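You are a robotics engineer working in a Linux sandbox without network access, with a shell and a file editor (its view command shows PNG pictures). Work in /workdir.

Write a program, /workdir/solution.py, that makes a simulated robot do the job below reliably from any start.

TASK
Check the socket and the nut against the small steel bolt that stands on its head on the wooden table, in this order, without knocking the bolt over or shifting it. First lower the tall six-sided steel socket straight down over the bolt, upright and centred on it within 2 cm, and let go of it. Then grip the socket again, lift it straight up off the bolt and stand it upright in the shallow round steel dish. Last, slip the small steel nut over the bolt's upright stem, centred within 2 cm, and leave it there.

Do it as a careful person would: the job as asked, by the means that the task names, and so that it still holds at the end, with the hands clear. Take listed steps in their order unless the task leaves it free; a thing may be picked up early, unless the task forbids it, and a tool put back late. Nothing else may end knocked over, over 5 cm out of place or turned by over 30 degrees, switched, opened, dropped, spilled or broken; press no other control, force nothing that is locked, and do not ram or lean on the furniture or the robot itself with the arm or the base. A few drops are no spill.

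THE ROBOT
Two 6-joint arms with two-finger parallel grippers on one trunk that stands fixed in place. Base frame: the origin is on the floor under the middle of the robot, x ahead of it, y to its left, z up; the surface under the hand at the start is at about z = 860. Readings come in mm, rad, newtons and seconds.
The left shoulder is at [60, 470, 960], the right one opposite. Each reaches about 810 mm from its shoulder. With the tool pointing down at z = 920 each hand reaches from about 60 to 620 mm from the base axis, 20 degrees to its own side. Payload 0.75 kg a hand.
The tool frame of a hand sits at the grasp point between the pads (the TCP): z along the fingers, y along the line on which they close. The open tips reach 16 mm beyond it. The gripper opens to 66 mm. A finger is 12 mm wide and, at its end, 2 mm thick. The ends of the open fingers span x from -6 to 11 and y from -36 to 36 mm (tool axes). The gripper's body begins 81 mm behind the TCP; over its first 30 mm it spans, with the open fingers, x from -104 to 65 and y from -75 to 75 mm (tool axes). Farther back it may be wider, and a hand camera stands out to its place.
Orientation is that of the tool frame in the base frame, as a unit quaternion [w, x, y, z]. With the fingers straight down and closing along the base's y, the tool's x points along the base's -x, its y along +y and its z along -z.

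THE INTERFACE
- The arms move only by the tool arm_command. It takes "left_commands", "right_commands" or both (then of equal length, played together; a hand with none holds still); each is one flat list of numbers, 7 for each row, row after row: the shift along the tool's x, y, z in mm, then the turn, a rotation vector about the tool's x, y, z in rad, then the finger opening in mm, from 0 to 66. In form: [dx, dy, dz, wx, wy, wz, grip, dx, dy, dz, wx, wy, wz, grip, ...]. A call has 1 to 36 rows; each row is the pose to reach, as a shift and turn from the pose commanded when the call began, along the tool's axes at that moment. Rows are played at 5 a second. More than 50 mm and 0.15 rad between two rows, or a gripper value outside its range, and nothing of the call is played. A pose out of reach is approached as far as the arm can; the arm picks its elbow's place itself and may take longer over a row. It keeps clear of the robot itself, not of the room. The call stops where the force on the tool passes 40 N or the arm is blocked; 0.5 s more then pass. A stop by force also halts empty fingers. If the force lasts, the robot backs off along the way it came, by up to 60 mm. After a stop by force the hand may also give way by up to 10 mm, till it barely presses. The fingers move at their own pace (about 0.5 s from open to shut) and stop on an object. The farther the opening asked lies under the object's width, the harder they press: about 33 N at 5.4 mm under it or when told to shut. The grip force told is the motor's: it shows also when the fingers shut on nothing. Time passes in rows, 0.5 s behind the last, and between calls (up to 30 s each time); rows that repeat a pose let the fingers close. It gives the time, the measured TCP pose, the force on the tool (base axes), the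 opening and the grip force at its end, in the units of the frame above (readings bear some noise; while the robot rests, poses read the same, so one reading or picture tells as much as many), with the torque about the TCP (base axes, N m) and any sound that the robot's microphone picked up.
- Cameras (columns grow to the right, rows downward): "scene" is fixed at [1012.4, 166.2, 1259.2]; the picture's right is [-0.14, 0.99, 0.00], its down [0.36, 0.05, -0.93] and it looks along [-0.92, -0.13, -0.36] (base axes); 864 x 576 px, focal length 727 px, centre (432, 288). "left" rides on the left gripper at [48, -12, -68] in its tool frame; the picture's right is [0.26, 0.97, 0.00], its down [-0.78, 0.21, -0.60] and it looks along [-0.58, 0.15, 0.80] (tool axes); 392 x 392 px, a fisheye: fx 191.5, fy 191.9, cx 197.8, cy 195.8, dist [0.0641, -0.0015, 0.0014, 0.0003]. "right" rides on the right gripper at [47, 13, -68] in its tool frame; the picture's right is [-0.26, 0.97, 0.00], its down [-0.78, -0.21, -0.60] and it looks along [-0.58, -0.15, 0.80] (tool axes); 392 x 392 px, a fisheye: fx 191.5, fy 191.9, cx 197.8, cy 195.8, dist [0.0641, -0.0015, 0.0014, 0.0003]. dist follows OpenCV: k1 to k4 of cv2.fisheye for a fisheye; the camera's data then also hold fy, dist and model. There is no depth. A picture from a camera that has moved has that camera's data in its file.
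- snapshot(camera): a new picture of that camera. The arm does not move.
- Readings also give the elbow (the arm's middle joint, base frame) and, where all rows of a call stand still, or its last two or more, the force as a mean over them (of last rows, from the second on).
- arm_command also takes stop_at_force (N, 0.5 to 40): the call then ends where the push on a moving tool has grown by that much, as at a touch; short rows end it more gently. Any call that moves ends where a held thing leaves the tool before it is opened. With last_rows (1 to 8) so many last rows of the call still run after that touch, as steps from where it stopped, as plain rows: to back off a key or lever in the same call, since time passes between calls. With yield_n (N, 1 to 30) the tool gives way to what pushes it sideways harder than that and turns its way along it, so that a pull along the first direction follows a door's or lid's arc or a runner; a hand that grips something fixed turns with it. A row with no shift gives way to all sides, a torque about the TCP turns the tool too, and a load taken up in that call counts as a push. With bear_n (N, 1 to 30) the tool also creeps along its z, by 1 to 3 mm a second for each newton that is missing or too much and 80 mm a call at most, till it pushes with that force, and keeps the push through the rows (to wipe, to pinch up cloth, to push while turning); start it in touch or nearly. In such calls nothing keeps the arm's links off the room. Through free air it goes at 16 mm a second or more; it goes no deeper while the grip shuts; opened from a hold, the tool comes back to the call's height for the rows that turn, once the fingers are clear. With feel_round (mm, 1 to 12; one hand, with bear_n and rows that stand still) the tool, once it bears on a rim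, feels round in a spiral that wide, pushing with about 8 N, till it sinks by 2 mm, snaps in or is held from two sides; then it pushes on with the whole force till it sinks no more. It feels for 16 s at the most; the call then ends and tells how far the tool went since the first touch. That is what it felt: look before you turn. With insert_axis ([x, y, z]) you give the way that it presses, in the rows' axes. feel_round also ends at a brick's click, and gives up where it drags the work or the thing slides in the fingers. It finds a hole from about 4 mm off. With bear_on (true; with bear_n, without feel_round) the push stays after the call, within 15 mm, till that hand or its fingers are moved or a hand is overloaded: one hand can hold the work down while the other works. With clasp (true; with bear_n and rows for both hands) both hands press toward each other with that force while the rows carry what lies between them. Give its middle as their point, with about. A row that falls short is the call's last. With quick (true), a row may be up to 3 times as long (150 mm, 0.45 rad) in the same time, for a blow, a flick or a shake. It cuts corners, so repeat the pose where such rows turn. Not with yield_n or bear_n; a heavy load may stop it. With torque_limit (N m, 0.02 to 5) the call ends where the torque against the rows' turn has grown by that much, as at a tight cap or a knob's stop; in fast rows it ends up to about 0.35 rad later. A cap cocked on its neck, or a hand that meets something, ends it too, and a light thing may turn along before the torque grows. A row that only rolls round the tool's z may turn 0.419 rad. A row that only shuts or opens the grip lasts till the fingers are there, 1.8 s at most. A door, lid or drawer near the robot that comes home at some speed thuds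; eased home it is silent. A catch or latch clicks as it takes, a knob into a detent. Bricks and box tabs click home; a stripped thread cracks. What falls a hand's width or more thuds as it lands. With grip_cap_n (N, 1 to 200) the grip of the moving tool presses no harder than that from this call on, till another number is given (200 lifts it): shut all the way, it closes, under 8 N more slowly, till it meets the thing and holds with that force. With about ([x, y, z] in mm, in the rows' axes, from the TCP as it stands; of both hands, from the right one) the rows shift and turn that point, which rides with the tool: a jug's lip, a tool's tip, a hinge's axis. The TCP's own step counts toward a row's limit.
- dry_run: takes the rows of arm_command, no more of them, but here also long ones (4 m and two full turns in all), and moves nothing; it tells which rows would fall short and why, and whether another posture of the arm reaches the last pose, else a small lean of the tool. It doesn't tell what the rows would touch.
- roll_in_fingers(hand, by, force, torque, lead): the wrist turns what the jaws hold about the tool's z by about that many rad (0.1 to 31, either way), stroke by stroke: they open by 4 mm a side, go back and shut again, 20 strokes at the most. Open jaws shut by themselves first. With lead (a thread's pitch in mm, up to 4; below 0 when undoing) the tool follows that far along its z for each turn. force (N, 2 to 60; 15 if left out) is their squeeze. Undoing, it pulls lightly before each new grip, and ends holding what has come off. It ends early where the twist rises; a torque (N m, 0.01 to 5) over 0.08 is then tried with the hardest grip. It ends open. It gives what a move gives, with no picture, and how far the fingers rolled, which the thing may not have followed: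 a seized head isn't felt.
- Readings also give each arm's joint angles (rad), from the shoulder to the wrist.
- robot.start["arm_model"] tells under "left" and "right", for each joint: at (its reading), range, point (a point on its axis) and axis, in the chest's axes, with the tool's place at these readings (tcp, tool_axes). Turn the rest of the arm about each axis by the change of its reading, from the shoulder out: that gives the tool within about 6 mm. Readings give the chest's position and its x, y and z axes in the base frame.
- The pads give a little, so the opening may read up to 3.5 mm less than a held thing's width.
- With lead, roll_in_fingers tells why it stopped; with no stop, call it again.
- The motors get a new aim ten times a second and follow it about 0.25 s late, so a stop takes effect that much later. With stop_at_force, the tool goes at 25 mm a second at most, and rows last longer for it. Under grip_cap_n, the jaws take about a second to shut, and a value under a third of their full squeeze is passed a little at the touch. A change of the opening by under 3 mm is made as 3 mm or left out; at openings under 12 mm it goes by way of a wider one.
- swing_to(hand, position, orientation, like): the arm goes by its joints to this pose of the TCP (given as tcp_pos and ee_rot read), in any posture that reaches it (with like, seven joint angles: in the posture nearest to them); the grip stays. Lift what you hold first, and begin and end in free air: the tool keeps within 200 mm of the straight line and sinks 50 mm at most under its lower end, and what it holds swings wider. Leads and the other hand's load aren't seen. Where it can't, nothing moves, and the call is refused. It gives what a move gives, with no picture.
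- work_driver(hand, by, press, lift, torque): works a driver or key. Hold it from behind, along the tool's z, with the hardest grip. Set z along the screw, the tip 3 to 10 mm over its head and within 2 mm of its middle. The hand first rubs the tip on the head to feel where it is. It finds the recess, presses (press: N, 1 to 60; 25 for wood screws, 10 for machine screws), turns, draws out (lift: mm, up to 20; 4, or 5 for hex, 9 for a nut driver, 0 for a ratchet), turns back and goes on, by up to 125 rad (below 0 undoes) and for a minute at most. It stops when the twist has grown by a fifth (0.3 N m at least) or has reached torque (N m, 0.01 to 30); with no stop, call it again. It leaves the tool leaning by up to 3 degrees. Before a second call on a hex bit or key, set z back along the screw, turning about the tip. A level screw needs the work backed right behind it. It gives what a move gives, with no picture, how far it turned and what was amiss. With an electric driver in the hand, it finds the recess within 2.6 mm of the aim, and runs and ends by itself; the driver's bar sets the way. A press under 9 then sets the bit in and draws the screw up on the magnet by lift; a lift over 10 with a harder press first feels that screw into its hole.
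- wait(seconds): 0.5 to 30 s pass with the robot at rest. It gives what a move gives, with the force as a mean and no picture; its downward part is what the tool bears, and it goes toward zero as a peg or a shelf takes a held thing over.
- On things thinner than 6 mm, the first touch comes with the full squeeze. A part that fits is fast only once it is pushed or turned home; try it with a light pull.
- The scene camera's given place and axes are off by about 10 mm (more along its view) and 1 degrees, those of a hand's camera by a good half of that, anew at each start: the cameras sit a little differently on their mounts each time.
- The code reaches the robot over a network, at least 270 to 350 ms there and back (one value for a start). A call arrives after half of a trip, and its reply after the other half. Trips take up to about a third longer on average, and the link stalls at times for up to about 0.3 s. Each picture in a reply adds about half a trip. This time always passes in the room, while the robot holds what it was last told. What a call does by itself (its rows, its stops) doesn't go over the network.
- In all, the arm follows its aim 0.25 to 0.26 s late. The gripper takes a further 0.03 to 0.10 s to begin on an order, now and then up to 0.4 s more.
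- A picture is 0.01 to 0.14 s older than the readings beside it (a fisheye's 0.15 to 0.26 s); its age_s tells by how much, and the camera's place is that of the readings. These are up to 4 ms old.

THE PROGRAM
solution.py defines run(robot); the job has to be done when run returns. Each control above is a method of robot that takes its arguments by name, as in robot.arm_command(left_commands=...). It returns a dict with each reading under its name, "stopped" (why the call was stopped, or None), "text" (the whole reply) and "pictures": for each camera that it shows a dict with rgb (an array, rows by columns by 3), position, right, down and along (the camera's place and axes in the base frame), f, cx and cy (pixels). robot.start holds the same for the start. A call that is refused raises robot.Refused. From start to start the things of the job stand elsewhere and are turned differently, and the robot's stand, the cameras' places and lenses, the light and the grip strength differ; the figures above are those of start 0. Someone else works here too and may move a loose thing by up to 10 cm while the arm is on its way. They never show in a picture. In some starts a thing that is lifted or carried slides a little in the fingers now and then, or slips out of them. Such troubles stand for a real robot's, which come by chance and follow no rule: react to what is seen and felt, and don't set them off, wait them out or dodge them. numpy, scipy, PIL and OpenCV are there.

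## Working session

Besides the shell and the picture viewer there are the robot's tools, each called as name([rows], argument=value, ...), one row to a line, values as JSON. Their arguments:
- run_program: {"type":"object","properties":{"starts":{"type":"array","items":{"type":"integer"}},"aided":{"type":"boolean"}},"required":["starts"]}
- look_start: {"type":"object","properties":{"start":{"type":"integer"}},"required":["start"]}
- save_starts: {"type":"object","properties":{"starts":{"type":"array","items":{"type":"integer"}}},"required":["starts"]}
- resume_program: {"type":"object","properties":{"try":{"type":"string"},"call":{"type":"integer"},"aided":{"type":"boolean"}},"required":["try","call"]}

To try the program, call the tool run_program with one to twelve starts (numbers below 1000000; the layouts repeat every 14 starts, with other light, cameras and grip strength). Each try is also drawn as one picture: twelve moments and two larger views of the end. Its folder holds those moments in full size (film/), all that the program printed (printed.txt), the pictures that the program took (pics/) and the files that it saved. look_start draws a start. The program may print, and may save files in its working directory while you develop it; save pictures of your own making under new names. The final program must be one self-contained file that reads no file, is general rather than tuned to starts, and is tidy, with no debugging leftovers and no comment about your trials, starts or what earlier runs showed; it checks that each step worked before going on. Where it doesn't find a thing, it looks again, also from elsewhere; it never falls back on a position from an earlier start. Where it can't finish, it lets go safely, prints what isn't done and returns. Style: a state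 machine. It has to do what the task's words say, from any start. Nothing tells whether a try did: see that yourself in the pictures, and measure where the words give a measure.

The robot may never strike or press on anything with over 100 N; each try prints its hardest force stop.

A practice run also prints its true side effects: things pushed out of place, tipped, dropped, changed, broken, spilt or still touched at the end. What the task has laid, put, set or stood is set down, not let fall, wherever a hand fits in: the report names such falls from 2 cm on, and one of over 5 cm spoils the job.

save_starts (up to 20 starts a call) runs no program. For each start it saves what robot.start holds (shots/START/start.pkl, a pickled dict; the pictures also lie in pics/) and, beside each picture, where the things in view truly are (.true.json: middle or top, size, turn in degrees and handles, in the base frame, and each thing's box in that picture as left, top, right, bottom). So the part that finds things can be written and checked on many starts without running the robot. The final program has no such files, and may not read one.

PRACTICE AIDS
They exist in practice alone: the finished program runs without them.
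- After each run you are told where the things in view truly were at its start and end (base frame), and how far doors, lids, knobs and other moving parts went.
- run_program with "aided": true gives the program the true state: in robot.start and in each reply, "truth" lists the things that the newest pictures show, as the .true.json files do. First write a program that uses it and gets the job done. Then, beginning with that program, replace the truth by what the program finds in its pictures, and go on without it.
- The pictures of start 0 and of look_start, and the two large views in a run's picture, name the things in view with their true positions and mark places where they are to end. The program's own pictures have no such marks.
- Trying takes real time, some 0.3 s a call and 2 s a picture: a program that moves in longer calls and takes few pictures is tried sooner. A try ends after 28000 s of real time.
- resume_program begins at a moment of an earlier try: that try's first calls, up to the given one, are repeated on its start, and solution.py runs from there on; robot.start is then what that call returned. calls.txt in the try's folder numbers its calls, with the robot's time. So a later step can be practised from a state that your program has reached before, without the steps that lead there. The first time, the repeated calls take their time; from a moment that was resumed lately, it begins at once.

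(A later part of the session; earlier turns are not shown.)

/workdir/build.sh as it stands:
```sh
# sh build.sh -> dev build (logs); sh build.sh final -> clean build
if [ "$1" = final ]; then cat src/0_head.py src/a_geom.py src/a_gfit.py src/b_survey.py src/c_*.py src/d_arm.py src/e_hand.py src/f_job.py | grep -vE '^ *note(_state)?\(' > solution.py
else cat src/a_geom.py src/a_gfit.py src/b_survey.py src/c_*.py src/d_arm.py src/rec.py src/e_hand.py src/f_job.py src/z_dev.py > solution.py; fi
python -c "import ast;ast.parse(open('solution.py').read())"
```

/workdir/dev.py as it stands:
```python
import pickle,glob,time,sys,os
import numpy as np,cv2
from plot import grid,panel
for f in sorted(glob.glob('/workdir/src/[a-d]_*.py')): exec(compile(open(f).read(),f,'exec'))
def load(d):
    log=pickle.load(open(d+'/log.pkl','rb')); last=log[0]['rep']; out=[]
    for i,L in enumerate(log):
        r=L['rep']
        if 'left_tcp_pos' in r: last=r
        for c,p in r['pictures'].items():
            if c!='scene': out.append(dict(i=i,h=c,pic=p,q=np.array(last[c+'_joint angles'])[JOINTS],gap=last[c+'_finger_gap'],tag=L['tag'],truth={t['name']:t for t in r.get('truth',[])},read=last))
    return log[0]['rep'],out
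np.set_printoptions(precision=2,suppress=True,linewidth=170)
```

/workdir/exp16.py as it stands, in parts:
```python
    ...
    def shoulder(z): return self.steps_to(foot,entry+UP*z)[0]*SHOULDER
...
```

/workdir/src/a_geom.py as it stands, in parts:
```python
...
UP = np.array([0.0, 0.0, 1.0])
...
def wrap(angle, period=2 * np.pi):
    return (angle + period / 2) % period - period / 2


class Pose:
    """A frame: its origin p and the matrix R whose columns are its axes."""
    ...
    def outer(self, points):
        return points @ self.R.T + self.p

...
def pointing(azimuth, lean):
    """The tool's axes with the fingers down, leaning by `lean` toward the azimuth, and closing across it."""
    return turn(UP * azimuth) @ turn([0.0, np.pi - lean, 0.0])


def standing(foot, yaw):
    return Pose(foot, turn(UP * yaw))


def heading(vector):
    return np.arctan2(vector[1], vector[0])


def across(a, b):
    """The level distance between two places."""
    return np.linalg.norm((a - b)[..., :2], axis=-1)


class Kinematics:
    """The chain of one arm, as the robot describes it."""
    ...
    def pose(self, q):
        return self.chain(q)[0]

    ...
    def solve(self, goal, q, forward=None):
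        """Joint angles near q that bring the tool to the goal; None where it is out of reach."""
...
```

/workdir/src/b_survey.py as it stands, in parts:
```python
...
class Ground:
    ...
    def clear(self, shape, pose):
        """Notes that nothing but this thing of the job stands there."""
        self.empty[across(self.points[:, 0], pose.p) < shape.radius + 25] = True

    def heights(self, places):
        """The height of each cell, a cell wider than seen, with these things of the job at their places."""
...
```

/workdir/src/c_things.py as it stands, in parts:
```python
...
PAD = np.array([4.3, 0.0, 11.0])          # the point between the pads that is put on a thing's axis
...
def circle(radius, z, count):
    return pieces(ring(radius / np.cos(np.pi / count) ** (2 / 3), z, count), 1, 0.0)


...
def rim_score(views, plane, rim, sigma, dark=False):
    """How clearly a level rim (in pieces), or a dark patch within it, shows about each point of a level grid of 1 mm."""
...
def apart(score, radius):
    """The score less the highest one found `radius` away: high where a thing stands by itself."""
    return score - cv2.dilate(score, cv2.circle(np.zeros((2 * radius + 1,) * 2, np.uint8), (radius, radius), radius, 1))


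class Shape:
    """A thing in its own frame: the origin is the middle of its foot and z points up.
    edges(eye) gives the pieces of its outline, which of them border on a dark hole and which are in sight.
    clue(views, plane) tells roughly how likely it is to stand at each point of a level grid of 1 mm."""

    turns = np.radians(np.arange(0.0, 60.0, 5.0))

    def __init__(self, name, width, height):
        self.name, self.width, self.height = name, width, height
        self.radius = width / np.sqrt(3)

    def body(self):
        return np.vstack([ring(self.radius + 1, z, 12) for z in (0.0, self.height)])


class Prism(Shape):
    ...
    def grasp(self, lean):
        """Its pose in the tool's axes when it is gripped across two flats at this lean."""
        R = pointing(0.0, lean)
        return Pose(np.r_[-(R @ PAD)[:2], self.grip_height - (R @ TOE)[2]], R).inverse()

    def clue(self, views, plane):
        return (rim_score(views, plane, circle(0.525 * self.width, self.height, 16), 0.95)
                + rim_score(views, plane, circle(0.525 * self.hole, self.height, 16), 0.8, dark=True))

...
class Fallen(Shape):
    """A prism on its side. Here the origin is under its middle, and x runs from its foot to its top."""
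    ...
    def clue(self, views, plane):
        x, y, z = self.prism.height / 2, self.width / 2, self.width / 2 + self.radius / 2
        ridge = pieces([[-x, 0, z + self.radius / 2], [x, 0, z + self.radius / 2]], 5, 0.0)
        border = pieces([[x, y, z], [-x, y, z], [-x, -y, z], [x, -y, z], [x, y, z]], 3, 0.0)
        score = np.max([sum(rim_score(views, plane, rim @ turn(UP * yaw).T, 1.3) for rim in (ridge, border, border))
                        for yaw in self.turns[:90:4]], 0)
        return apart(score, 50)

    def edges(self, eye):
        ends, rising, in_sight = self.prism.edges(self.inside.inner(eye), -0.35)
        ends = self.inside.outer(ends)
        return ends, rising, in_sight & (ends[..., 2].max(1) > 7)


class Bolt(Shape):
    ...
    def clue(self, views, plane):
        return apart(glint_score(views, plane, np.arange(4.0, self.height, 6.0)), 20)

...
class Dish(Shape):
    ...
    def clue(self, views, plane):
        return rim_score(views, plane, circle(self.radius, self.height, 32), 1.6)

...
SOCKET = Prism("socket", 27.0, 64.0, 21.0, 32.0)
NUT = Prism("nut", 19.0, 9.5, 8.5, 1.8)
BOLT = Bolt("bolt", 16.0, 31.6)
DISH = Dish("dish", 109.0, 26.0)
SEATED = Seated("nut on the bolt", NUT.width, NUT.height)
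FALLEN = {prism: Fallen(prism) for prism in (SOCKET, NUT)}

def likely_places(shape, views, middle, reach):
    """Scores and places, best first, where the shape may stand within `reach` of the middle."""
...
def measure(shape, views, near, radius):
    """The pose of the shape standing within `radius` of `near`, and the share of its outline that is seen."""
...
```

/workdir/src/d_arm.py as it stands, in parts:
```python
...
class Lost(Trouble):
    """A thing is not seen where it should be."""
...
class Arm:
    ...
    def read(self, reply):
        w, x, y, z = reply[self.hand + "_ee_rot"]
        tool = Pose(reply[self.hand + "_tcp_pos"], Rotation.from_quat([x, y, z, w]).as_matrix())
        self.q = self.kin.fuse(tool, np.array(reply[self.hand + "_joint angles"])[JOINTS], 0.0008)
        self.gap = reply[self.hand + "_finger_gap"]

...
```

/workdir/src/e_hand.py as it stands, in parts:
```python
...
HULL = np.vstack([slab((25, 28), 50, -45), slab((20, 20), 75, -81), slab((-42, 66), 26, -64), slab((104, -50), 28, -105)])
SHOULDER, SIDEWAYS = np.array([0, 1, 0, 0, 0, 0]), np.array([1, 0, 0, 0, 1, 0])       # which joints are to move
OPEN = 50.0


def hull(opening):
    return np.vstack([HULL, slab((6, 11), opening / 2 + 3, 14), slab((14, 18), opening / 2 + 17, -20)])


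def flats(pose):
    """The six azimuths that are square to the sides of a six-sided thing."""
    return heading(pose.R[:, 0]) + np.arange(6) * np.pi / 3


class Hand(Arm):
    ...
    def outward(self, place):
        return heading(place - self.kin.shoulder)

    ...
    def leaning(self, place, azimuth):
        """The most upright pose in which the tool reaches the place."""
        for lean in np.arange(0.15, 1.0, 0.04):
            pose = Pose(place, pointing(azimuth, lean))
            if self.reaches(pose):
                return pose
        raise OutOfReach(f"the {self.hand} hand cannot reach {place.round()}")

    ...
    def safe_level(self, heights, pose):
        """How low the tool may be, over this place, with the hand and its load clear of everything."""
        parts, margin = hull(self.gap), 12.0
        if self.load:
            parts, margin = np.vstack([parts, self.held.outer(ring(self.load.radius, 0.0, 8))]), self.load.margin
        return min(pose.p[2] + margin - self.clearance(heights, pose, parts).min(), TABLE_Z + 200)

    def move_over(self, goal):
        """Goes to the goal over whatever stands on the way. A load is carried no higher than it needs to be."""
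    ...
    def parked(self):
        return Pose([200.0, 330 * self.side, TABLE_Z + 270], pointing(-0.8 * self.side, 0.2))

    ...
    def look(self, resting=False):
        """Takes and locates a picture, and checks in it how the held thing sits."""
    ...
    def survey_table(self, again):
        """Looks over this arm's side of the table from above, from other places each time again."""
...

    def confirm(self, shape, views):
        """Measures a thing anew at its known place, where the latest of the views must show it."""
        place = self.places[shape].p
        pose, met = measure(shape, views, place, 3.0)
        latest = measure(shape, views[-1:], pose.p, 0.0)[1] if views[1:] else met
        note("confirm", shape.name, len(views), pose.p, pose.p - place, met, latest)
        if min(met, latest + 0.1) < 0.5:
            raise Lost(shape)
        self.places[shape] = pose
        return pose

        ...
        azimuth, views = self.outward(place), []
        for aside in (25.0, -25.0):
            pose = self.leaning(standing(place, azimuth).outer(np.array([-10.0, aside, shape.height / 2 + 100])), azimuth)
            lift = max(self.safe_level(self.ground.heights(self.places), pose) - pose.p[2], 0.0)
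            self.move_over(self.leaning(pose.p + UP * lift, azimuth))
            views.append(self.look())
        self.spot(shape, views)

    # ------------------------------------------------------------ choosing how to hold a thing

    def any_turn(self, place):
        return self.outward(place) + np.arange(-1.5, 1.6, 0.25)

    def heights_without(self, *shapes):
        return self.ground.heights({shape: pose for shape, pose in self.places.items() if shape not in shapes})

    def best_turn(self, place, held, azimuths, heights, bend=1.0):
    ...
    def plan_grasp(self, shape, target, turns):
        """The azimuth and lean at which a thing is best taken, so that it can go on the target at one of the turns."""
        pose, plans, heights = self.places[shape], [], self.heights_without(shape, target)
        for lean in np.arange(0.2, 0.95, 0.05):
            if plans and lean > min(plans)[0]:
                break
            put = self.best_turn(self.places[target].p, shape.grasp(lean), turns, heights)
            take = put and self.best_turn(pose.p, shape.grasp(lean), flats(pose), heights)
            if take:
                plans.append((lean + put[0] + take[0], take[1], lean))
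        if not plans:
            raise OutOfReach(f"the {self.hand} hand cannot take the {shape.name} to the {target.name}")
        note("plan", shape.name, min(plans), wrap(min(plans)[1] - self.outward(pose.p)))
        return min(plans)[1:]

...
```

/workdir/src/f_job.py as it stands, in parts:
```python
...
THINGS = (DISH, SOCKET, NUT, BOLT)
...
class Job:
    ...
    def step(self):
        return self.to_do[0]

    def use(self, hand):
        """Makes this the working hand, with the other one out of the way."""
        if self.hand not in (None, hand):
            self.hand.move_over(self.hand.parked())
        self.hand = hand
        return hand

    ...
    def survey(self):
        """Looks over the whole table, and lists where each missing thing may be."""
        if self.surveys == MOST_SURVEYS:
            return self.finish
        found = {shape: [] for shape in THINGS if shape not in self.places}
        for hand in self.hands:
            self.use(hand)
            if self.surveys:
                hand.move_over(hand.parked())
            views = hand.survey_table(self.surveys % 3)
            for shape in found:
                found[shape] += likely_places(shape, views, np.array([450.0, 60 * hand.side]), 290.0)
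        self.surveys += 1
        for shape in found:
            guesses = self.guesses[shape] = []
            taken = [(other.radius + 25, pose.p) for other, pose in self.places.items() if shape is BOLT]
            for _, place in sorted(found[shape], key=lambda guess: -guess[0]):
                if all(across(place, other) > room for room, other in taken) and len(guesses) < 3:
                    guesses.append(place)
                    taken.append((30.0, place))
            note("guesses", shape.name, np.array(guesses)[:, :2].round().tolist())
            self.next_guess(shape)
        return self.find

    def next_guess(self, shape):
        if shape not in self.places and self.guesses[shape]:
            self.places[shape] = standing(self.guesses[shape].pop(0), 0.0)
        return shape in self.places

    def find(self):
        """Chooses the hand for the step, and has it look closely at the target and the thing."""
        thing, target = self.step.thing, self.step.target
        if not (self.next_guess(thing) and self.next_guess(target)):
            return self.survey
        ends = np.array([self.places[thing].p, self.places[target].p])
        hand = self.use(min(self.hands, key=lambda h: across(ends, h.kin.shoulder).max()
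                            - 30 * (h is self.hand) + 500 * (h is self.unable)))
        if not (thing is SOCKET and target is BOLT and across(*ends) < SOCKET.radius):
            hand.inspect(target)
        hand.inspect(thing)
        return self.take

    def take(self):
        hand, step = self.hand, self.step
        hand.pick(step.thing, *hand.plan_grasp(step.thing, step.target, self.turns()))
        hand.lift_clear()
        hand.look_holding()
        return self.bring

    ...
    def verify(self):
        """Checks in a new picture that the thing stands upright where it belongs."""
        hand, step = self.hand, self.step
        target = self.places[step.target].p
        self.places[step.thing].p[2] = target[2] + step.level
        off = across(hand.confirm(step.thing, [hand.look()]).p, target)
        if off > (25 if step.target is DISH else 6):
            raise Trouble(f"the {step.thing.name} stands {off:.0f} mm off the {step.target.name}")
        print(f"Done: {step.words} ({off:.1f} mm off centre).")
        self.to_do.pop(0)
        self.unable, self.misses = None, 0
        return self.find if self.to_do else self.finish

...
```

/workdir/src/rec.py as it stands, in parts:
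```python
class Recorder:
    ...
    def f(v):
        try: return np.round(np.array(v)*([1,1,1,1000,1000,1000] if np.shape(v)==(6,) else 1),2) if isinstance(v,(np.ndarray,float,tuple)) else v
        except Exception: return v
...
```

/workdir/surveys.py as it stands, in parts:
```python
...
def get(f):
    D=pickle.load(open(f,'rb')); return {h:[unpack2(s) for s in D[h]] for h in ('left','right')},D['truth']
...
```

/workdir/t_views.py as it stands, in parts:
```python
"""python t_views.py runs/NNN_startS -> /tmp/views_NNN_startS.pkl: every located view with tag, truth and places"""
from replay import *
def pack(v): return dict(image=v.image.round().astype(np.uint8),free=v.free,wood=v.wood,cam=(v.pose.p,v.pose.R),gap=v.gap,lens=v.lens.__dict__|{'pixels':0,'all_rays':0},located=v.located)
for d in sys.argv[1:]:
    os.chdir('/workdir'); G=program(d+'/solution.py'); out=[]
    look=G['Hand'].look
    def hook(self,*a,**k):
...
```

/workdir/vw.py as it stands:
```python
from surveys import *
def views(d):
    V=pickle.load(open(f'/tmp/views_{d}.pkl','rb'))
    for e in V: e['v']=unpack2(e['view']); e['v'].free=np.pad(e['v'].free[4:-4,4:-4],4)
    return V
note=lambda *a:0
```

View /workdir/pics/a.png

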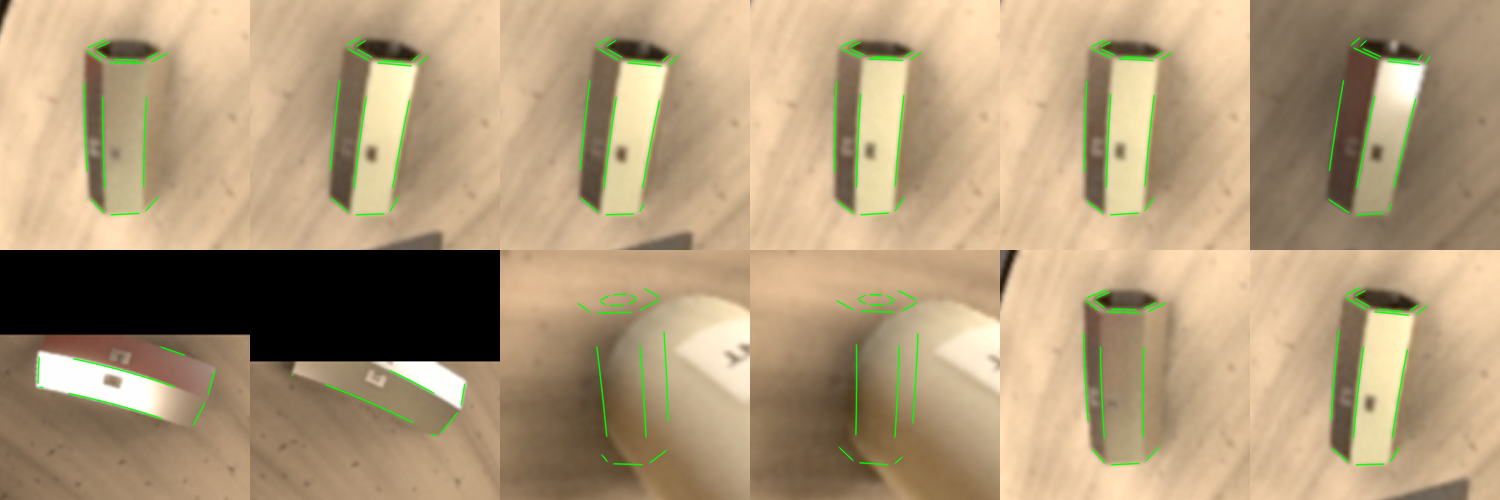

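```bash
cd /workdir && sed -i 's/in_sight & (ends\[..., 2\].max(1) > 7)/in_sight \& (ends[..., 2].max(1) > 1)/' src/c_things.py && cat > t_right.py <<'E'
from dev import *
import json
exec(open('src/e_hand.py').read())
st=pickle.load(open('shots/0/start.pkl','rb'))
K={h:Kinematics(st,h) for h in('left','right')}
def ik(k,pose,bend=0.6):
    side=np.sign(k.shoulder[1]); q=k.solve(pose,np.array([-side*heading(pose.p-k.shoulder),0.5,1.5,0,0.9,0]))
    return q if q is not None and q[2]>bend and q[4]>0.25 and abs(q[5])<2.7 else None
def at(p,az,lean): R=pointing(az,lean); return Pose(p-R@PAD,R)
def plan(k,c,psi,lp):
    out=heading(c-k.shoulder); az=psi if lp>0 else psi+np.pi; l0=lp-np.sign(lp)*np.pi/2
    A=at(np.r_[c[:2]+20*np.array([np.cos(psi),np.sin(psi)]),873.5],az,l0); q0=ik(k,A)
    if q0 is None or ik(k,A+UP*50) is None: return None
    for a in sorted(np.arange(-1.5,1.6,0.25),key=lambda a:abs(wrap(az-out-a))):
        B=at(np.r_[c[:2],860+52],out+a,lp); q1=ik(k,B)
        if q1 is None or q1[4]<0.5: continue
        q=q0; S=A+UP*50; way=(B+UP*14)-S; m=9
        for s in np.linspace(0,1,12):
            q=k.solve(S+way*s,q)
            if q is None: break
            m=min(m,q[4])
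        if q is not None and m>0.3 and abs(q-q1).max()<0.3: return a
    return None
for l in (1.3,1.2,1.05,-0.9,-1.05): print(l,at(UP*52,0,l).outer(hull(50.))[:,2].min().round(), at(UP*13.5,0,l-np.sign(l)*np.pi/2).outer(HULL)[:,2].min().round())
for s in range(14):
    T={t['name']:t for t in json.load(open(f'shots/{s}/pics/000_scene.true.json'))['things']}
    b=np.array(T['bolt']['centre']); row=''
    for psi in np.radians(np.arange(0,360,20)):   # direction toward the top
        c=''
        for h,k in K.items():
            c+=h[0] if plan(k,b,psi,1.2) is not None else h[0].upper() if plan(k,b,psi,-1.0) is not None else '-'
        row+=c+' '
    print('%2d'%s,row,b[:2])
E
python t_right.py
```

```text
1.3 13.0 60.0
1.2 22.0 55.0
1.05 36.0 47.0
-0.9 39.0 34.0
-1.05 16.0 48.0
 0 -- -- l- l- l- l- -- lr lr lr lr -r -R -r -r -r -r -r  [346. -11.]
 1 l- l- l- l- l- l- L- L- l- l- lr lr l- l- lr -- -- l-  [343.  87.]
 2 -- -- l- l- l- l- L- L- lr lr lr lr -- -r -r -r -r --  [358.  15.]
 3 -- -- -- l- l- l- -- -- lr lr lr -- -- -r -r -r -- --  [409.  -2.]
 4 -- -- -- -- -- l- -- -r lr -r -r -R -R -r -r -r -r --  [419. -63.]
 5 -- -- -- l- l- l- -- -- l- lr lr -- -- -r -r -- -- --  [437.  11.]
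 6 -- -- -- -- -- -- -- -- -- -- -- -- -- -- -- -- -- --  [555.   6.]
 7 -- -- -- -- l- l- -- -- lr lr -r -- -- -r -r -r -- --  [425. -17.]
 8 -- -- -- -- -- -- -- -- -r -r -r -- -- -r -r -r -- --  [480. -60.]
 9 l- l- l- l- l- l- l- L- l- l- l- l- l- l- l- l- l- l-  [384. 198.]
10 -- l- l- l- l- l- L- lr lr lr lr lr -R -r -r -r -r -r  [315.  -3.]
11 -- l- l- l- l- l- L- L- l- lr lr lr l- -r -r -r -- --  [376.  53.]
12 -r -- -- -- -r -r -r -r -r -r -r -R -R -r -r -r -r -r  [ 389. -114.]
13 -- -- -- -- l- l- -- -r lr lr -r -- -- -r -r -r -r --  [408. -41.]
```

```bash
cd /workdir
python - <<'E'
s=open('src/c_things.py').read()
s=s.replace("clue(views, plane) tells roughly how likely it is to stand at each point of a level grid of 1 mm.","clue(views, plane) scores each point of a level grid of 1 mm: about 1 where the thing stands in plain sight.")
s=s.replace('''        return (rim_score(views, plane, circle(0.525 * self.width, self.height, 16), 0.95)
                + rim_score(views, plane, circle(0.525 * self.hole, self.height, 16), 0.8, dark=True))''','''        return (rim_score(views, plane, circle(0.525 * self.width, self.height, 16), 0.95)
                + rim_score(views, plane, circle(0.525 * self.hole, self.height, 16), 0.8, dark=True)) / 0.3''')
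s=s.replace("return apart(score, 50)","return apart(score, 50) / 0.28").replace("self.height, 6.0)), 20)","self.height, 6.0)), 20) / 2.2").replace("self.height, 32), 1.6)","self.height, 32), 1.6) / 0.12")
s=s.replace("FALLEN = {prism: Fallen(prism) for prism in (SOCKET, NUT)}","FALLEN = Fallen(SOCKET)")
open('src/c_things.py','w').write(s)

s=open('src/e_hand.py').read()
old=s[s.index("    def confirm(self"):s.index("    # ------------------------------------------------------------ choosing")]
new='''    def confirm(self, shape, views, form=None):
        """Measures a thing anew at its known place, where the latest of the views must show it."""
        place, form = self.places[shape].p, form or shape
        pose, met = measure(form, views, place, 3.0)
        latest = measure(form, views[-1:], pose.p, 0.0)[1] if views[1:] else met
        note("confirm", form.name, len(views), pose.p, pose.p - place, met, latest)
        if min(met, latest + 0.1) < 0.5:
            raise Lost(shape)
        self.places[shape] = pose
        return pose

    def candidates(self, form, views, middle, reach):
        """Clues and places for a thing, best first. Other steel glints as the bolt does, so its places are left out."""
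        others = [(other, pose) for other, pose in self.places.items() if form is BOLT and other is not BOLT]
        return [(clue, place) for clue, place in likely_places(form, views, middle, reach)
                if all(across(place, pose.p) > other.radius + 8 for other, pose in others)]

    def spot(self, shape, views, near):
        """Searches as far about `near` as a thing may have been moved. Gives the evidence, its form and its pose."""
        found = [(0.0, shape, standing(near, 0.0))]
        for form in (shape, FALLEN) if shape is SOCKET else (shape,):
            for clue, place in self.candidates(form, views, near, 130.0)[:3] if max(found, key=first)[0] < SURE else []:
                in_dish = DISH in self.places and form is not DISH and across(place, self.places[DISH].p) < DISH.radius
                pose, met = measure(form, views, place + UP * DISH.floor * in_dish, 4.5)
                found.append(((2 * met + min(clue, 1.0)) / 3, form, pose))
        if shape is NUT and BOLT in self.places and across(near, self.places[BOLT].p) < 30:
            pose, met = measure(SEATED, views, self.places[BOLT].p + UP * BOLT.head, 3.0)
            found.append((met * (met > measure(BOLT, views, self.places[BOLT].p, 3.0)[1] + 0.1), SEATED, pose))
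        best = max(found, key=first)
        note("spot", best[1].name, best[2].p, best[2].p - near, np.array([f[0] for f in found[1:]]), np.array([across(f[2].p, best[2].p) for f in found[1:]]).round())
        return best

    def look_about(self, place, height):
        """Two views of a place, from either side, with the empty hand."""
        azimuth, views = self.outward(place), []
        for aside in (25.0, -25.0):
            pose = self.leaning(standing(place, azimuth).outer(np.array([-10.0, aside, height])), azimuth)
            lift = max(self.safe_level(self.ground.heights(self.places), pose) - pose.p[2], 0.0)
            self.move_over(self.leaning(pose.p + UP * lift, azimuth))
            views.append(self.look())
        return views

    def inspect(self, shape):
        """Finds a thing near its last known place, with a second and closer look in case of doubt. Gives its form."""
        for height in (100.0, 70.0):
            near = self.places[shape].p
            evidence, form, pose = self.spot(shape, self.look_about(near, shape.height / 2 + height), near)
            if evidence > LIKELY - 0.1:
                self.places[shape] = pose
            if evidence > SURE and across(pose.p, near) < 40:
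                break
        if evidence < LIKELY:
            del self.places[shape]
            raise Lost(shape)
        self.ground.clear(form, pose)
        return form

'''
s=s.replace(old,new)
s=s.replace("OPEN = 50.0\n","OPEN = 50.0\nLIKELY, SURE = 0.6, 0.67          # evidence that a thing is there\n")
s=s.replace("def hull(opening):","def first(items):\n    return items[0]\n\n\ndef hull(opening):")
s=s.replace("""        pose, plans, heights = self.places[shape], [], self.heights_without(shape, target)
""","""        pose, plans = self.places[shape], []
        here, there = self.heights_without(shape), self.heights_without(shape, target)
""").replace("shape.grasp(lean), turns, heights)","shape.grasp(lean), turns, there)").replace("shape.grasp(lean), flats(pose), heights)","shape.grasp(lean), flats(pose), here)")
open('src/e_hand.py','w').write(s)

s=open('src/f_job.py').read()
old=s[s.index("        found = {shape: []"):s.index("    def next_guess")]
new='''        views = {}
        for hand in self.hands:
            self.use(hand)
            if self.surveys:
                hand.move_over(hand.parked())
            views[hand] = hand.survey_table(self.surveys % 3)
        for shape in [shape for shape in THINGS if shape not in self.places]:
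            forms = (shape, FALLEN) if shape is SOCKET and self.surveys else (shape,)
            found = sorted((guess for hand in self.hands for form in forms for guess in
                            hand.candidates(form, views[hand], np.array([450.0, 60 * hand.side]), 290.0)), key=first)
            best = found[-1][1]
            self.guesses[shape] = [best] + [place for _, place in found if across(place, best) > 60][-1:]
            note("guesses", shape.name, np.array(self.guesses[shape])[:, :2].round().tolist(), np.array([f[0] for f in found[:-5:-1]]))
            self.next_guess(shape)
        self.surveys += 1
        return self.find

'''
s=s.replace(old,new)
old=s[s.index("        if not (thing is SOCKET and target is BOLT"):s.index("    def take(self)")]
new='''        if across(*ends) > 30:
            hand.inspect(target)
            self.guesses[target] = []
        form = hand.inspect(thing)
        self.guesses[thing] = []
        return {SEATED: self.verify, FALLEN: self.finish}.get(form, self.take)

'''
s=s.replace(old,new)
s=s.replace("off = across(hand.confirm(step.thing, [hand.look()]).p, target)","off = across(hand.confirm(step.thing, [hand.look()], SEATED if step.thing is NUT else None).p, target)")
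open('src/f_job.py','w').write(s)
E
sh build.sh
```

```text
(no output)
```

run_program(starts=[0,3,4,5,6,11,12,13], aided=true)

```text
start 0: the program ran to its end; ended at 1060 s after 558 calls; force stops 0; side effects: none; picture: runs/024_start0/film.png
truly, at the start (base frame, mm): deep plug socket middle [301.0, 215.0, 892.0], turned -7.0 degrees; bolt middle [346.0, -11.0, 876.0], turned -15.0 degrees; parts dish middle [477.0, 74.0, 873.0], turned -150.0 degrees; nut middle [255.0, -118.0, 865.0], turned -74.0 degrees; mixing cup middle [300.0, -250.0, 911.0], turned -90.0 degrees; two-cycle oil bottle cap middle [500.0, -250.0, 1004.0], turned -90.0 degrees; two-cycle oil bottle middle [500.0, -250.0, 935.0], turned -90.0 degrees; shop rag middle [302.0, -322.0, 865.0], its own corners [[343.0, -308.0, 861.0], [337.0, -305.0, 862.0], [327.0, -303.0, 861.0], [333.0, -273.0, 865.0]], 33% lying open; stir stick middle [240.0, -380.0, 863.0], turned -90.0 degrees; rubber stamp middle [620.0, 250.0, 899.0], turned -180.0 degrees; coolant overflow tank middle [610.0, -130.0, 920.0], turned -90.0 degrees; service card middle [600.0, 350.0, 861.0], turned -180.0 degrees; mixing fuel bottle cap middle [450.0, -460.0, 1004.0], turned -90.0 degrees
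truly, at the end (base frame, mm): deep plug socket middle [477.0, 74.0, 896.0], turned 17.0 degrees; bolt middle [348.0, -12.0, 876.0], turned -14.0 degrees; parts dish middle [477.0, 74.0, 873.0], turned -149.0 degrees; nut middle [347.0, -11.0, 871.0], turned -134.0 degrees; mixing cup middle [300.0, -250.0, 911.0], turned -90.0 degrees; stir stick middle [240.0, -380.0, 863.0], turned -90.0 degrees; shop rag middle [302.0, -322.0, 865.0], its own corners [[343.0, -308.0, 861.0], [337.0, -305.0, 862.0], [327.0, -303.0, 861.0], [333.0, -273.0, 865.0]], 33% lying open; mixing fuel bottle cap middle [450.0, -460.0, 1004.0], turned -90.0 degrees; two-cycle oil bottle cap middle [500.0, -250.0, 1004.0], turned -90.0 degrees; mixing fuel bottle middle [450.0, -460.0, 935.0], turned -90.0 degrees; two-cycle oil bottle middle [500.0, -250.0, 935.0], turned -90.0 degrees; coolant bottle middle [560.0, -360.0, 935.0], turned -90.0 degrees
Done: lower the socket over the bolt (1.0 mm off centre).
Done: stand the socket in the dish (0.3 mm off centre).
Trouble: the nut has slid in the fingers.
Trouble: the nut does not go over the bolt.
Trouble: the nut has slid in the fingers.
Trouble: the nut has slid in the fingers.
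Trouble: the nut has slid in the fingers.
Trouble: the nut has slid in the fingers.
Done: slip the nut over the bolt (1.3 mm off centre).

start 3: the program ran to its end; ended at 273 s after 134 calls; force stops 0; side effects: none; picture: runs/024_start3/film.png
truly, at the start (base frame, mm): deep plug socket middle [292.0, 88.0, 892.0], turned -92.0 degrees; bolt middle [409.0, -2.0, 876.0], turned -141.0 degrees; parts dish middle [603.0, 54.0, 873.0], turned 128.0 degrees; nut middle [292.0, -113.0, 865.0], turned 87.0 degrees; mixing cup middle [350.0, -250.0, 911.0], turned -90.0 degrees; shop rag middle [352.0, -322.0, 865.0], its own corners [[393.0, -308.0, 861.0], [387.0, -305.0, 862.0], [377.0, -303.0, 861.0], [383.0, -273.0, 865.0]], 33% lying open; two-cycle oil bottle cap middle [550.0, -250.0, 1004.0], turned -90.0 degrees; stir stick middle [290.0, -380.0, 863.0], turned -90.0 degrees; two-cycle oil bottle middle [550.0, -250.0, 935.0], turned -90.0 degrees; mixing fuel bottle cap middle [500.0, -460.0, 1004.0], turned -90.0 degrees; coolant overflow tank middle [660.0, -130.0, 920.0], turned -90.0 degrees; coolant bottle cap middle [610.0, -360.0, 1004.0], turned -90.0 degrees; mixing fuel bottle middle [500.0, -460.0, 935.0], turned -90.0 degrees; coolant bottle middle [610.0, -360.0, 935.0], turned -90.0 degrees
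truly, at the end (base frame, mm): deep plug socket middle [408.0, -3.0, 892.0], turned -116.0 degrees; parts dish middle [603.0, 54.0, 873.0], turned 128.0 degrees; nut middle [292.0, -113.0, 865.0], turned 87.0 degrees; mixing cup middle [350.0, -250.0, 911.0], turned -90.0 degrees; stir stick middle [290.0, -380.0, 863.0], turned -90.0 degrees; shop rag middle [352.0, -322.0, 865.0], its own corners [[393.0, -308.0, 861.0], [387.0, -305.0, 862.0], [377.0, -303.0, 861.0], [383.0, -273.0, 865.0]], 33% lying open; mixing fuel bottle cap middle [500.0, -460.0, 1004.0], turned -90.0 degrees; two-cycle oil bottle cap middle [550.0, -250.0, 1004.0], turned -90.0 degrees; mixing fuel bottle middle [500.0, -460.0, 935.0], turned -90.0 degrees; two-cycle oil bottle middle [550.0, -250.0, 935.0], turned -90.0 degrees; coolant bottle cap middle [610.0, -360.0, 1004.0], turned -90.0 degrees
Trouble: the socket has slid in the fingers.
Done: lower the socket over the bolt (1.2 mm off centre).
Trouble: the left hand cannot reach [ 619.   62. 1060.].
Trouble: the right hand cannot reach [587.  48. 973.].
Trouble: the left hand cannot reach [ 619.   62. 1060.].
Trouble: the right hand cannot reach [587.  48. 973.].
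Trouble: the left hand cannot reach [ 619.   62. 1060.].
Trouble: the right hand cannot reach [587.  48. 973.].
Trouble: the left hand cannot reach [ 619.   62. 1060.].
Trouble: the right hand cannot reach [587.  48. 973.].
Trouble: the left hand cannot reach [ 619.   62. 1060.].
Trouble: the right hand cannot reach [587.  48. 973.].
Trouble: the left hand cannot reach [ 619.   62. 1060.].
Trouble: the right hand cannot reach [587.  48. 973.].
Trouble: the left hand cannot reach [ 619.   62. 1060.].
Not done: stand the socket in the dish.
Not done: slip the nut over the bolt.

start 4: the program ran to its end; ended at 604 s after 325 calls; force stops 1, the hardest at 40 N; side effects: none; picture: runs/024_start4/film.png
truly, at the start (base frame, mm): deep plug socket middle [356.0, 108.0, 892.0], turned 36.0 degrees; bolt middle [419.0, -63.0, 876.0], turned -125.0 degrees; parts dish middle [561.0, 67.0, 873.0], turned 17.0 degrees; nut middle [358.0, -134.0, 865.0], turned -174.0 degrees; mixing cup middle [350.0, -250.0, 911.0], turned -90.0 degrees; shop rag middle [352.0, -322.0, 865.0], its own corners [[393.0, -308.0, 861.0], [387.0, -305.0, 862.0], [377.0, -303.0, 861.0], [383.0, -273.0, 865.0]], 33% lying open; two-cycle oil bottle cap middle [550.0, -250.0, 1004.0], turned -90.0 degrees; stir stick middle [290.0, -380.0, 863.0], turned -90.0 degrees; two-cycle oil bottle middle [550.0, -250.0, 935.0], turned -90.0 degrees; mixing fuel bottle cap middle [500.0, -460.0, 1004.0], turned -90.0 degrees; coolant overflow tank middle [660.0, -130.0, 920.0], turned -90.0 degrees; coolant bottle cap middle [610.0, -360.0, 1004.0], turned -90.0 degrees; mixing fuel bottle middle [500.0, -460.0, 935.0], turned -90.0 degrees
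truly, at the end (base frame, mm): deep plug socket middle [561.0, 67.0, 896.0], turned 21.0 degrees; bolt middle [421.0, -63.0, 876.0], turned -117.0 degrees; parts dish middle [561.0, 67.0, 873.0], turned 17.0 degrees; nut middle [421.0, -63.0, 871.0], turned -57.0 degrees; stir stick middle [290.0, -380.0, 863.0], turned -90.0 degrees; mixing cup middle [350.0, -250.0, 911.0], turned -90.0 degrees; shop rag middle [352.0, -322.0, 865.0], its own corners [[393.0, -308.0, 861.0], [387.0, -305.0, 862.0], [377.0, -303.0, 861.0], [383.0, -273.0, 865.0]], 33% lying open; mixing fuel bottle cap middle [500.0, -460.0, 1004.0], turned -90.0 degrees; two-cycle oil bottle cap middle [550.0, -250.0, 1004.0], turned -90.0 degrees; mixing fuel bottle middle [500.0, -460.0, 935.0], turned -90.0 degrees; two-cycle oil bottle middle [550.0, -250.0, 935.0], turned -90.0 degrees; coolant bottle cap middle [610.0, -360.0, 1004.0], turned -90.0 degrees
Done: lower the socket over the bolt (2.3 mm off centre).
Done: stand the socket in the dish (1.1 mm off centre).
Trouble: the nut does not come to rest on the bolt.
Trouble: the right arm stopped in row 3 (right hand): the force on the tool passed its limit at 40 N (the readings are from after the stop); the commanded pose is now the measured one.
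Done: slip the nut over the bolt (1.1 mm off centre).

start 5: the program ran to its end; ended at 512 s after 269 calls; force stops 0; side effects: none; picture: runs/024_start5/film.png
truly, at the start (base frame, mm): deep plug socket middle [339.0, 191.0, 892.0], turned -65.0 degrees; bolt middle [437.0, 11.0, 876.0], turned 162.0 degrees; parts dish middle [541.0, 128.0, 873.0], turned -115.0 degrees; nut middle [402.0, -104.0, 865.0], turned 96.0 degrees; mixing cup middle [350.0, -200.0, 911.0], turned -90.0 degrees; shop rag middle [352.0, -272.0, 865.0], its own corners [[393.0, -258.0, 861.0], [387.0, -255.0, 862.0], [377.0, -253.0, 861.0], [383.0, -223.0, 865.0]], 33% lying open; two-cycle oil bottle cap middle [550.0, -200.0, 1004.0], turned -90.0 degrees; two-cycle oil bottle middle [550.0, -200.0, 935.0], turned -90.0 degrees; stir stick middle [290.0, -330.0, 863.0], turned -90.0 degrees; coolant overflow tank middle [660.0, -80.0, 920.0], turned -90.0 degrees; mixing fuel bottle cap middle [500.0, -410.0, 1004.0], turned -90.0 degrees; coolant bottle cap middle [610.0, -310.0, 1004.0], turned -90.0 degrees; rubber stamp middle [670.0, 300.0, 899.0], turned 180.0 degrees; mixing fuel bottle middle [500.0, -410.0, 935.0], turned -90.0 degrees; coolant bottle middle [610.0, -310.0, 935.0], turned -90.0 degrees
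truly, at the end (base frame, mm): deep plug socket middle [541.0, 128.0, 896.0], turned -36.0 degrees; bolt middle [437.0, 11.0, 876.0], turned 161.0 degrees; parts dish middle [541.0, 128.0, 873.0], turned -115.0 degrees; nut middle [436.0, 11.0, 871.0], turned 161.0 degrees; stir stick middle [290.0, -330.0, 863.0], turned -90.0 degrees; shop rag middle [351.0, -278.0, 866.0], its own corners [[393.0, -275.0, 861.0], [389.0, -272.0, 862.0], [381.0, -269.0, 861.0], [397.0, -245.0, 866.0]], 34% lying open; mixing cup middle [377.0, -212.0, 911.0], turned -117.0 degrees; mixing fuel bottle cap middle [500.0, -410.0, 1004.0], turned -90.0 degrees; mixing fuel bottle middle [500.0, -410.0, 935.0], turned -90.0 degrees; two-cycle oil bottle cap middle [550.0, -200.0, 1004.0], turned -90.0 degrees; two-cycle oil bottle middle [550.0, -200.0, 935.0], turned -90.0 degrees; coolant bottle cap middle [610.0, -310.0, 1004.0], turned -90.0 degrees
Done: lower the socket over the bolt (0.8 mm off centre).
Done: stand the socket in the dish (0.4 mm off centre).
Done: slip the nut over the bolt (0.6 mm off centre).

start 6: the program ran to its end; ended at 620 s after 307 calls; force stops 0; side effects: none; picture: runs/024_start6/film.png
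truly, at the start (base frame, mm): deep plug socket middle [450.0, 173.0, 892.0], turned 65.0 degrees; bolt middle [555.0, 6.0, 876.0], turned -165.0 degrees; parts dish middle [644.0, 153.0, 873.0], turned -17.0 degrees; nut middle [432.0, -64.0, 865.0], turned -149.0 degrees; mixing cup middle [350.0, -250.0, 911.0], turned -90.0 degrees; shop rag middle [352.0, -322.0, 865.0], its own corners [[393.0, -308.0, 861.0], [387.0, -305.0, 862.0], [377.0, -303.0, 861.0], [383.0, -273.0, 865.0]], 33% lying open; two-cycle oil bottle cap middle [550.0, -250.0, 1004.0], turned -90.0 degrees; two-cycle oil bottle middle [550.0, -250.0, 935.0], turned -90.0 degrees; stir stick middle [290.0, -380.0, 863.0], turned -90.0 degrees; rubber stamp middle [670.0, 250.0, 899.0], turned 180.0 degrees; service card middle [650.0, 350.0, 861.0], turned 180.0 degrees; coolant overflow tank middle [660.0, -130.0, 920.0], turned -90.0 degrees; mixing fuel bottle cap middle [500.0, -460.0, 1004.0], turned -90.0 degrees
truly, at the end (base frame, mm): deep plug socket middle [644.0, 153.0, 896.0], turned 106.0 degrees; bolt middle [548.0, -2.0, 876.0], turned -164.0 degrees; parts dish middle [644.0, 153.0, 873.0], turned -17.0 degrees; nut middle [576.0, 20.0, 865.0], turned -165.0 degrees; coolant overflow tank middle [660.0, -130.0, 920.0], turned -90.0 degrees; rubber stamp middle [670.0, 250.0, 899.0], turned 180.0 degrees; two-cycle oil bottle cap middle [550.0, -250.0, 1004.0], turned -90.0 degrees; two-cycle oil bottle middle [550.0, -250.0, 935.0], turned -90.0 degrees; mixing cup middle [350.0, -250.0, 911.0], turned -90.0 degrees; stir stick middle [290.0, -380.0, 863.0], turned -90.0 degrees; shop rag middle [352.0, -322.0, 865.0], its own corners [[393.0, -308.0, 861.0], [387.0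, -305.0, 862.0], [377.0, -303.0, 861.0], [383.0, -273.0, 865.0]], 33% lying open; mixing fuel bottle cap middle [500.0, -460.0, 1004.0], turned -90.0 degrees; service card middle [650.0, 350.0, 861.0], turned 180.0 degrees; mixing fuel bottle middle [500.0, -460.0, 935.0], turned -90.0 degrees; coolant bottle cap middle [610.0, -360.0, 1004.0], turned -90.0 degrees; coolant bottle middle [610.0, -360.0, 935.0], turned -90.0 degrees
Trouble: the socket does not go over the bolt.
Done: lower the socket over the bolt (0.7 mm off centre).
Done: stand the socket in the dish (0.5 mm off centre).
Trouble: the nut has slid in the fingers.
Trouble: the left hand cannot reach [619.  11. 922.].
Trouble: the left hand cannot reach [619.  11. 922.].
Trouble: the left hand cannot reach [619.  11. 922.].
Trouble: the left hand cannot reach [619.  11. 922.].
Trouble: the left hand cannot reach [619.  11. 922.].
Trouble: the left hand cannot reach [619.  11. 922.].
Trouble: the left hand cannot reach [619.  11. 922.].
Trouble: the left hand cannot reach [619.  11. 922.].
Trouble: the left hand cannot reach [619.  11. 922.].
Trouble: the left hand cannot reach [619.  11. 922.].
Trouble: the left hand cannot reach [619.  11. 922.].
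Trouble: the left hand cannot reach [619.  11. 922.].
Trouble: the left hand cannot reach [ 565.   13. 1060.].
Trouble: the left hand cannot reach [ 565.   13. 1060.].
Trouble: the left hand cannot reach [ 565.   12. 1060.].
Not done: slip the nut over the bolt.

start 11: the program ran to its end; ended at 550 s after 273 calls; force stops 0; side effects: none; picture: runs/024_start11/film.png
truly, at the start (base frame, mm): deep plug socket middle [310.0, 168.0, 892.0], turned 62.0 degrees; bolt middle [376.0, 53.0, 876.0], turned -126.0 degrees; parts dish middle [576.0, 159.0, 873.0], turned -162.0 degrees; nut middle [226.0, -54.0, 865.0], turned 125.0 degrees; mixing cup middle [300.0, -200.0, 911.0], turned -90.0 degrees; two-cycle oil bottle cap middle [500.0, -200.0, 1004.0], turned -90.0 degrees; shop rag middle [302.0, -272.0, 865.0], its own corners [[343.0, -258.0, 861.0], [337.0, -255.0, 862.0], [327.0, -253.0, 861.0], [333.0, -223.0, 865.0]], 33% lying open; two-cycle oil bottle middle [500.0, -200.0, 935.0], turned -90.0 degrees; stir stick middle [240.0, -330.0, 863.0], turned -90.0 degrees; coolant overflow tank middle [610.0, -80.0, 920.0], turned -90.0 degrees; coolant bottle cap middle [560.0, -310.0, 1004.0], turned -90.0 degrees; mixing fuel bottle cap middle [450.0, -410.0, 1004.0], turned -90.0 degrees; coolant bottle middle [560.0, -310.0, 935.0], turned -90.0 degrees; mixing fuel bottle middle [450.0, -410.0, 935.0], turned -90.0 degrees; rubber stamp middle [620.0, 300.0, 899.0], turned 180.0 degrees
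truly, at the end (base frame, mm): deep plug socket middle [577.0, 158.0, 896.0], turned 89.0 degrees; bolt middle [375.0, 52.0, 876.0], turned -123.0 degrees; parts dish middle [576.0, 159.0, 873.0], turned -162.0 degrees; nut middle [375.0, 52.0, 871.0], turned 117.0 degrees; stir stick middle [240.0, -330.0, 863.0], turned -90.0 degrees; mixing cup middle [300.0, -200.0, 911.0], turned -90.0 degrees; shop rag middle [302.0, -272.0, 865.0], its own corners [[343.0, -258.0, 861.0], [337.0, -255.0, 862.0], [327.0, -253.0, 861.0], [333.0, -223.0, 865.0]], 33% lying open; mixing fuel bottle cap middle [450.0, -410.0, 1004.0], turned -90.0 degrees; mixing fuel bottle middle [450.0, -410.0, 935.0], turned -90.0 degrees; two-cycle oil bottle cap middle [500.0, -200.0, 1004.0], turned -90.0 degrees; coolant bottle cap middle [560.0, -310.0, 1004.0], turned -90.0 degrees; two-cycle oil bottle middle [500.0, -200.0, 935.0], turned -90.0 degrees; coolant bottle middle [560.0, -310.0, 935.0], turned -90.0 degrees
Done: lower the socket over the bolt (1.0 mm off centre).
Done: stand the socket in the dish (1.6 mm off centre).
Trouble: the nut has slid in the fingers.
Done: slip the nut over the bolt (1.4 mm off centre).

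start 12: the program ran to its end; ended at 751 s after 327 calls; force stops 0; side effects: head bolt tipped; head bolt was pushed out of place; picture: runs/024_start12/film.png
truly, at the start (base frame, mm): deep plug socket middle [344.0, 106.0, 892.0], turned 34.0 degrees; bolt middle [389.0, -114.0, 876.0], turned 40.0 degrees; parts dish middle [390.0, 252.0, 873.0], turned -99.0 degrees; nut middle [256.0, -174.0, 865.0], turned 28.0 degrees; mixing cup middle [300.0, -250.0, 911.0], turned -90.0 degrees; two-cycle oil bottle cap middle [500.0, -250.0, 1004.0], turned -90.0 degrees; two-cycle oil bottle middle [500.0, -250.0, 935.0], turned -90.0 degrees; shop rag middle [302.0, -322.0, 865.0], its own corners [[343.0, -308.0, 861.0], [337.0, -305.0, 862.0], [327.0, -303.0, 861.0], [333.0, -273.0, 865.0]], 33% lying open; stir stick middle [240.0, -380.0, 863.0], turned -90.0 degrees; coolant bottle cap middle [560.0, -360.0, 1004.0], turned -90.0 degrees; coolant overflow tank middle [610.0, -130.0, 920.0], turned -90.0 degrees; coolant bottle middle [560.0, -360.0, 935.0], turned -90.0 degrees; mixing fuel bottle middle [450.0, -460.0, 935.0], turned -90.0 degrees; rubber stamp middle [620.0, 250.0, 899.0], turned 180.0 degrees; service card middle [600.0, 350.0, 861.0], turned 180.0 degrees
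truly, at the end (base frame, mm): deep plug socket middle [393.0, 252.0, 896.0], turned 42.0 degrees; bolt middle [392.0, -65.0, 866.0], turned -31.0 degrees; parts dish middle [390.0, 252.0, 873.0], turned -99.0 degrees; nut middle [300.0, -132.0, 865.0], turned 61.0 degrees; mixing cup middle [300.0, -250.0, 911.0], turned -90.0 degrees; stir stick middle [240.0, -380.0, 863.0], turned -90.0 degrees; shop rag middle [302.0, -322.0, 865.0], its own corners [[343.0, -308.0, 861.0], [337.0, -305.0, 862.0], [327.0, -303.0, 861.0], [333.0, -273.0, 865.0]], 33% lying open; mixing fuel bottle cap middle [450.0, -460.0, 1004.0], turned -90.0 degrees; two-cycle oil bottle cap middle [500.0, -250.0, 1004.0], turned -90.0 degrees; mixing fuel bottle middle [450.0, -460.0, 935.0], turned -90.0 degrees; two-cycle oil bottle middle [500.0, -250.0, 935.0], turned -90.0 degrees; coolant bottle middle [560.0, -360.0, 935.0], turned -90.0 degrees
Done: lower the socket over the bolt (0.8 mm off centre).
Trouble: the socket is not seen where it was expected.
Done: stand the socket in the dish (2.5 mm off centre).
Trouble: the bolt is not seen where it was expected.
Trouble: the bolt is not seen where it was expected.
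Trouble: the bolt is not seen where it was expected.
Trouble: the bolt is not seen where it was expected.
Trouble: the bolt is not seen where it was expected.
Trouble: the bolt is not seen where it was expected.
Not done: slip the nut over the bolt.

start 13: the program ran to its end; ended at 187 s after 91 calls; force stops 0; side effects: none; picture: runs/024_start13/film.png
truly, at the start (base frame, mm): deep plug socket middle [278.0, -3.0, 892.0], turned -126.0 degrees; bolt middle [408.0, -41.0, 876.0], turned -66.0 degrees; parts dish middle [440.0, 180.0, 873.0], turned 52.0 degrees; nut middle [365.0, -116.0, 865.0], turned 109.0 degrees; mixing cup middle [300.0, -300.0, 911.0], turned -90.0 degrees; two-cycle oil bottle cap middle [500.0, -300.0, 1004.0], turned -90.0 degrees; two-cycle oil bottle middle [500.0, -300.0, 935.0], turned -90.0 degrees; shop rag middle [302.0, -372.0, 865.0], its own corners [[342.0, -358.0, 861.0], [337.0, -355.0, 862.0], [327.0, -353.0, 861.0], [333.0, -323.0, 865.0]], 33% lying open; coolant overflow tank middle [610.0, -180.0, 920.0], turned -90.0 degrees; stir stick middle [240.0, -430.0, 863.0], turned -90.0 degrees; rubber stamp middle [620.0, 200.0, 899.0], turned 180.0 degrees; coolant bottle cap middle [560.0, -410.0, 1004.0], turned -90.0 degrees
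truly, at the end (base frame, mm): deep plug socket middle [409.0, -41.0, 892.0], turned -129.0 degrees; bolt middle [408.0, -41.0, 876.0], turned -66.0 degrees; parts dish middle [440.0, 180.0, 873.0], turned 52.0 degrees; nut middle [365.0, -116.0, 865.0], turned 109.0 degrees; mixing cup middle [300.0, -300.0, 911.0], turned -90.0 degrees; stir stick middle [240.0, -430.0, 863.0], turned -90.0 degrees; shop rag middle [302.0, -372.0, 865.0], its own corners [[342.0, -358.0, 861.0], [337.0, -355.0, 862.0], [327.0, -353.0, 861.0], [333.0, -323.0, 865.0]], 33% lying open; mixing fuel bottle cap middle [450.0, -510.0, 1004.0], turned -90.0 degrees; two-cycle oil bottle middle [500.0, -300.0, 935.0], turned -90.0 degrees; mixing fuel bottle middle [450.0, -510.0, 935.0], turned -90.0 degrees; coolant bottle middle [560.0, -410.0, 935.0], turned -90.0 degrees
Done: lower the socket over the bolt (0.8 mm off centre).
Trouble: the right hand cannot reach [ 411.  -30. 1060.].
Trouble: the right hand cannot reach [ 411.  -30. 1060.].
Trouble: the right hand cannot reach [ 411.  -30. 1060.].
Trouble: the right hand cannot reach [ 411.  -30. 1060.].
Trouble: the right hand cannot reach [ 411.  -30. 1060.].
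Trouble: the right hand cannot reach [ 411.  -30. 1060.].
Trouble: the right hand cannot reach [ 411.  -30. 1060.].
Trouble: the right hand cannot reach [ 411.  -30. 1060.].
Trouble: the right hand cannot reach [ 411.  -30. 1060.].
Trouble: the right hand cannot reach [ 411.  -30. 1060.].
Trouble: the right hand cannot reach [ 411.  -30. 1060.].
Trouble: the right hand cannot reach [ 411.  -30. 1060.].
Trouble: the right hand cannot reach [ 411.  -30. 1060.].
Trouble: the right hand cannot reach [ 411.  -30. 1060.].
Trouble: the right hand cannot reach [ 411.  -30. 1060.].
Trouble: the right hand cannot reach [ 411.  -30. 1060.].
Not done: stand the socket in the dish.
Not done: slip the nut over the bolt.
```

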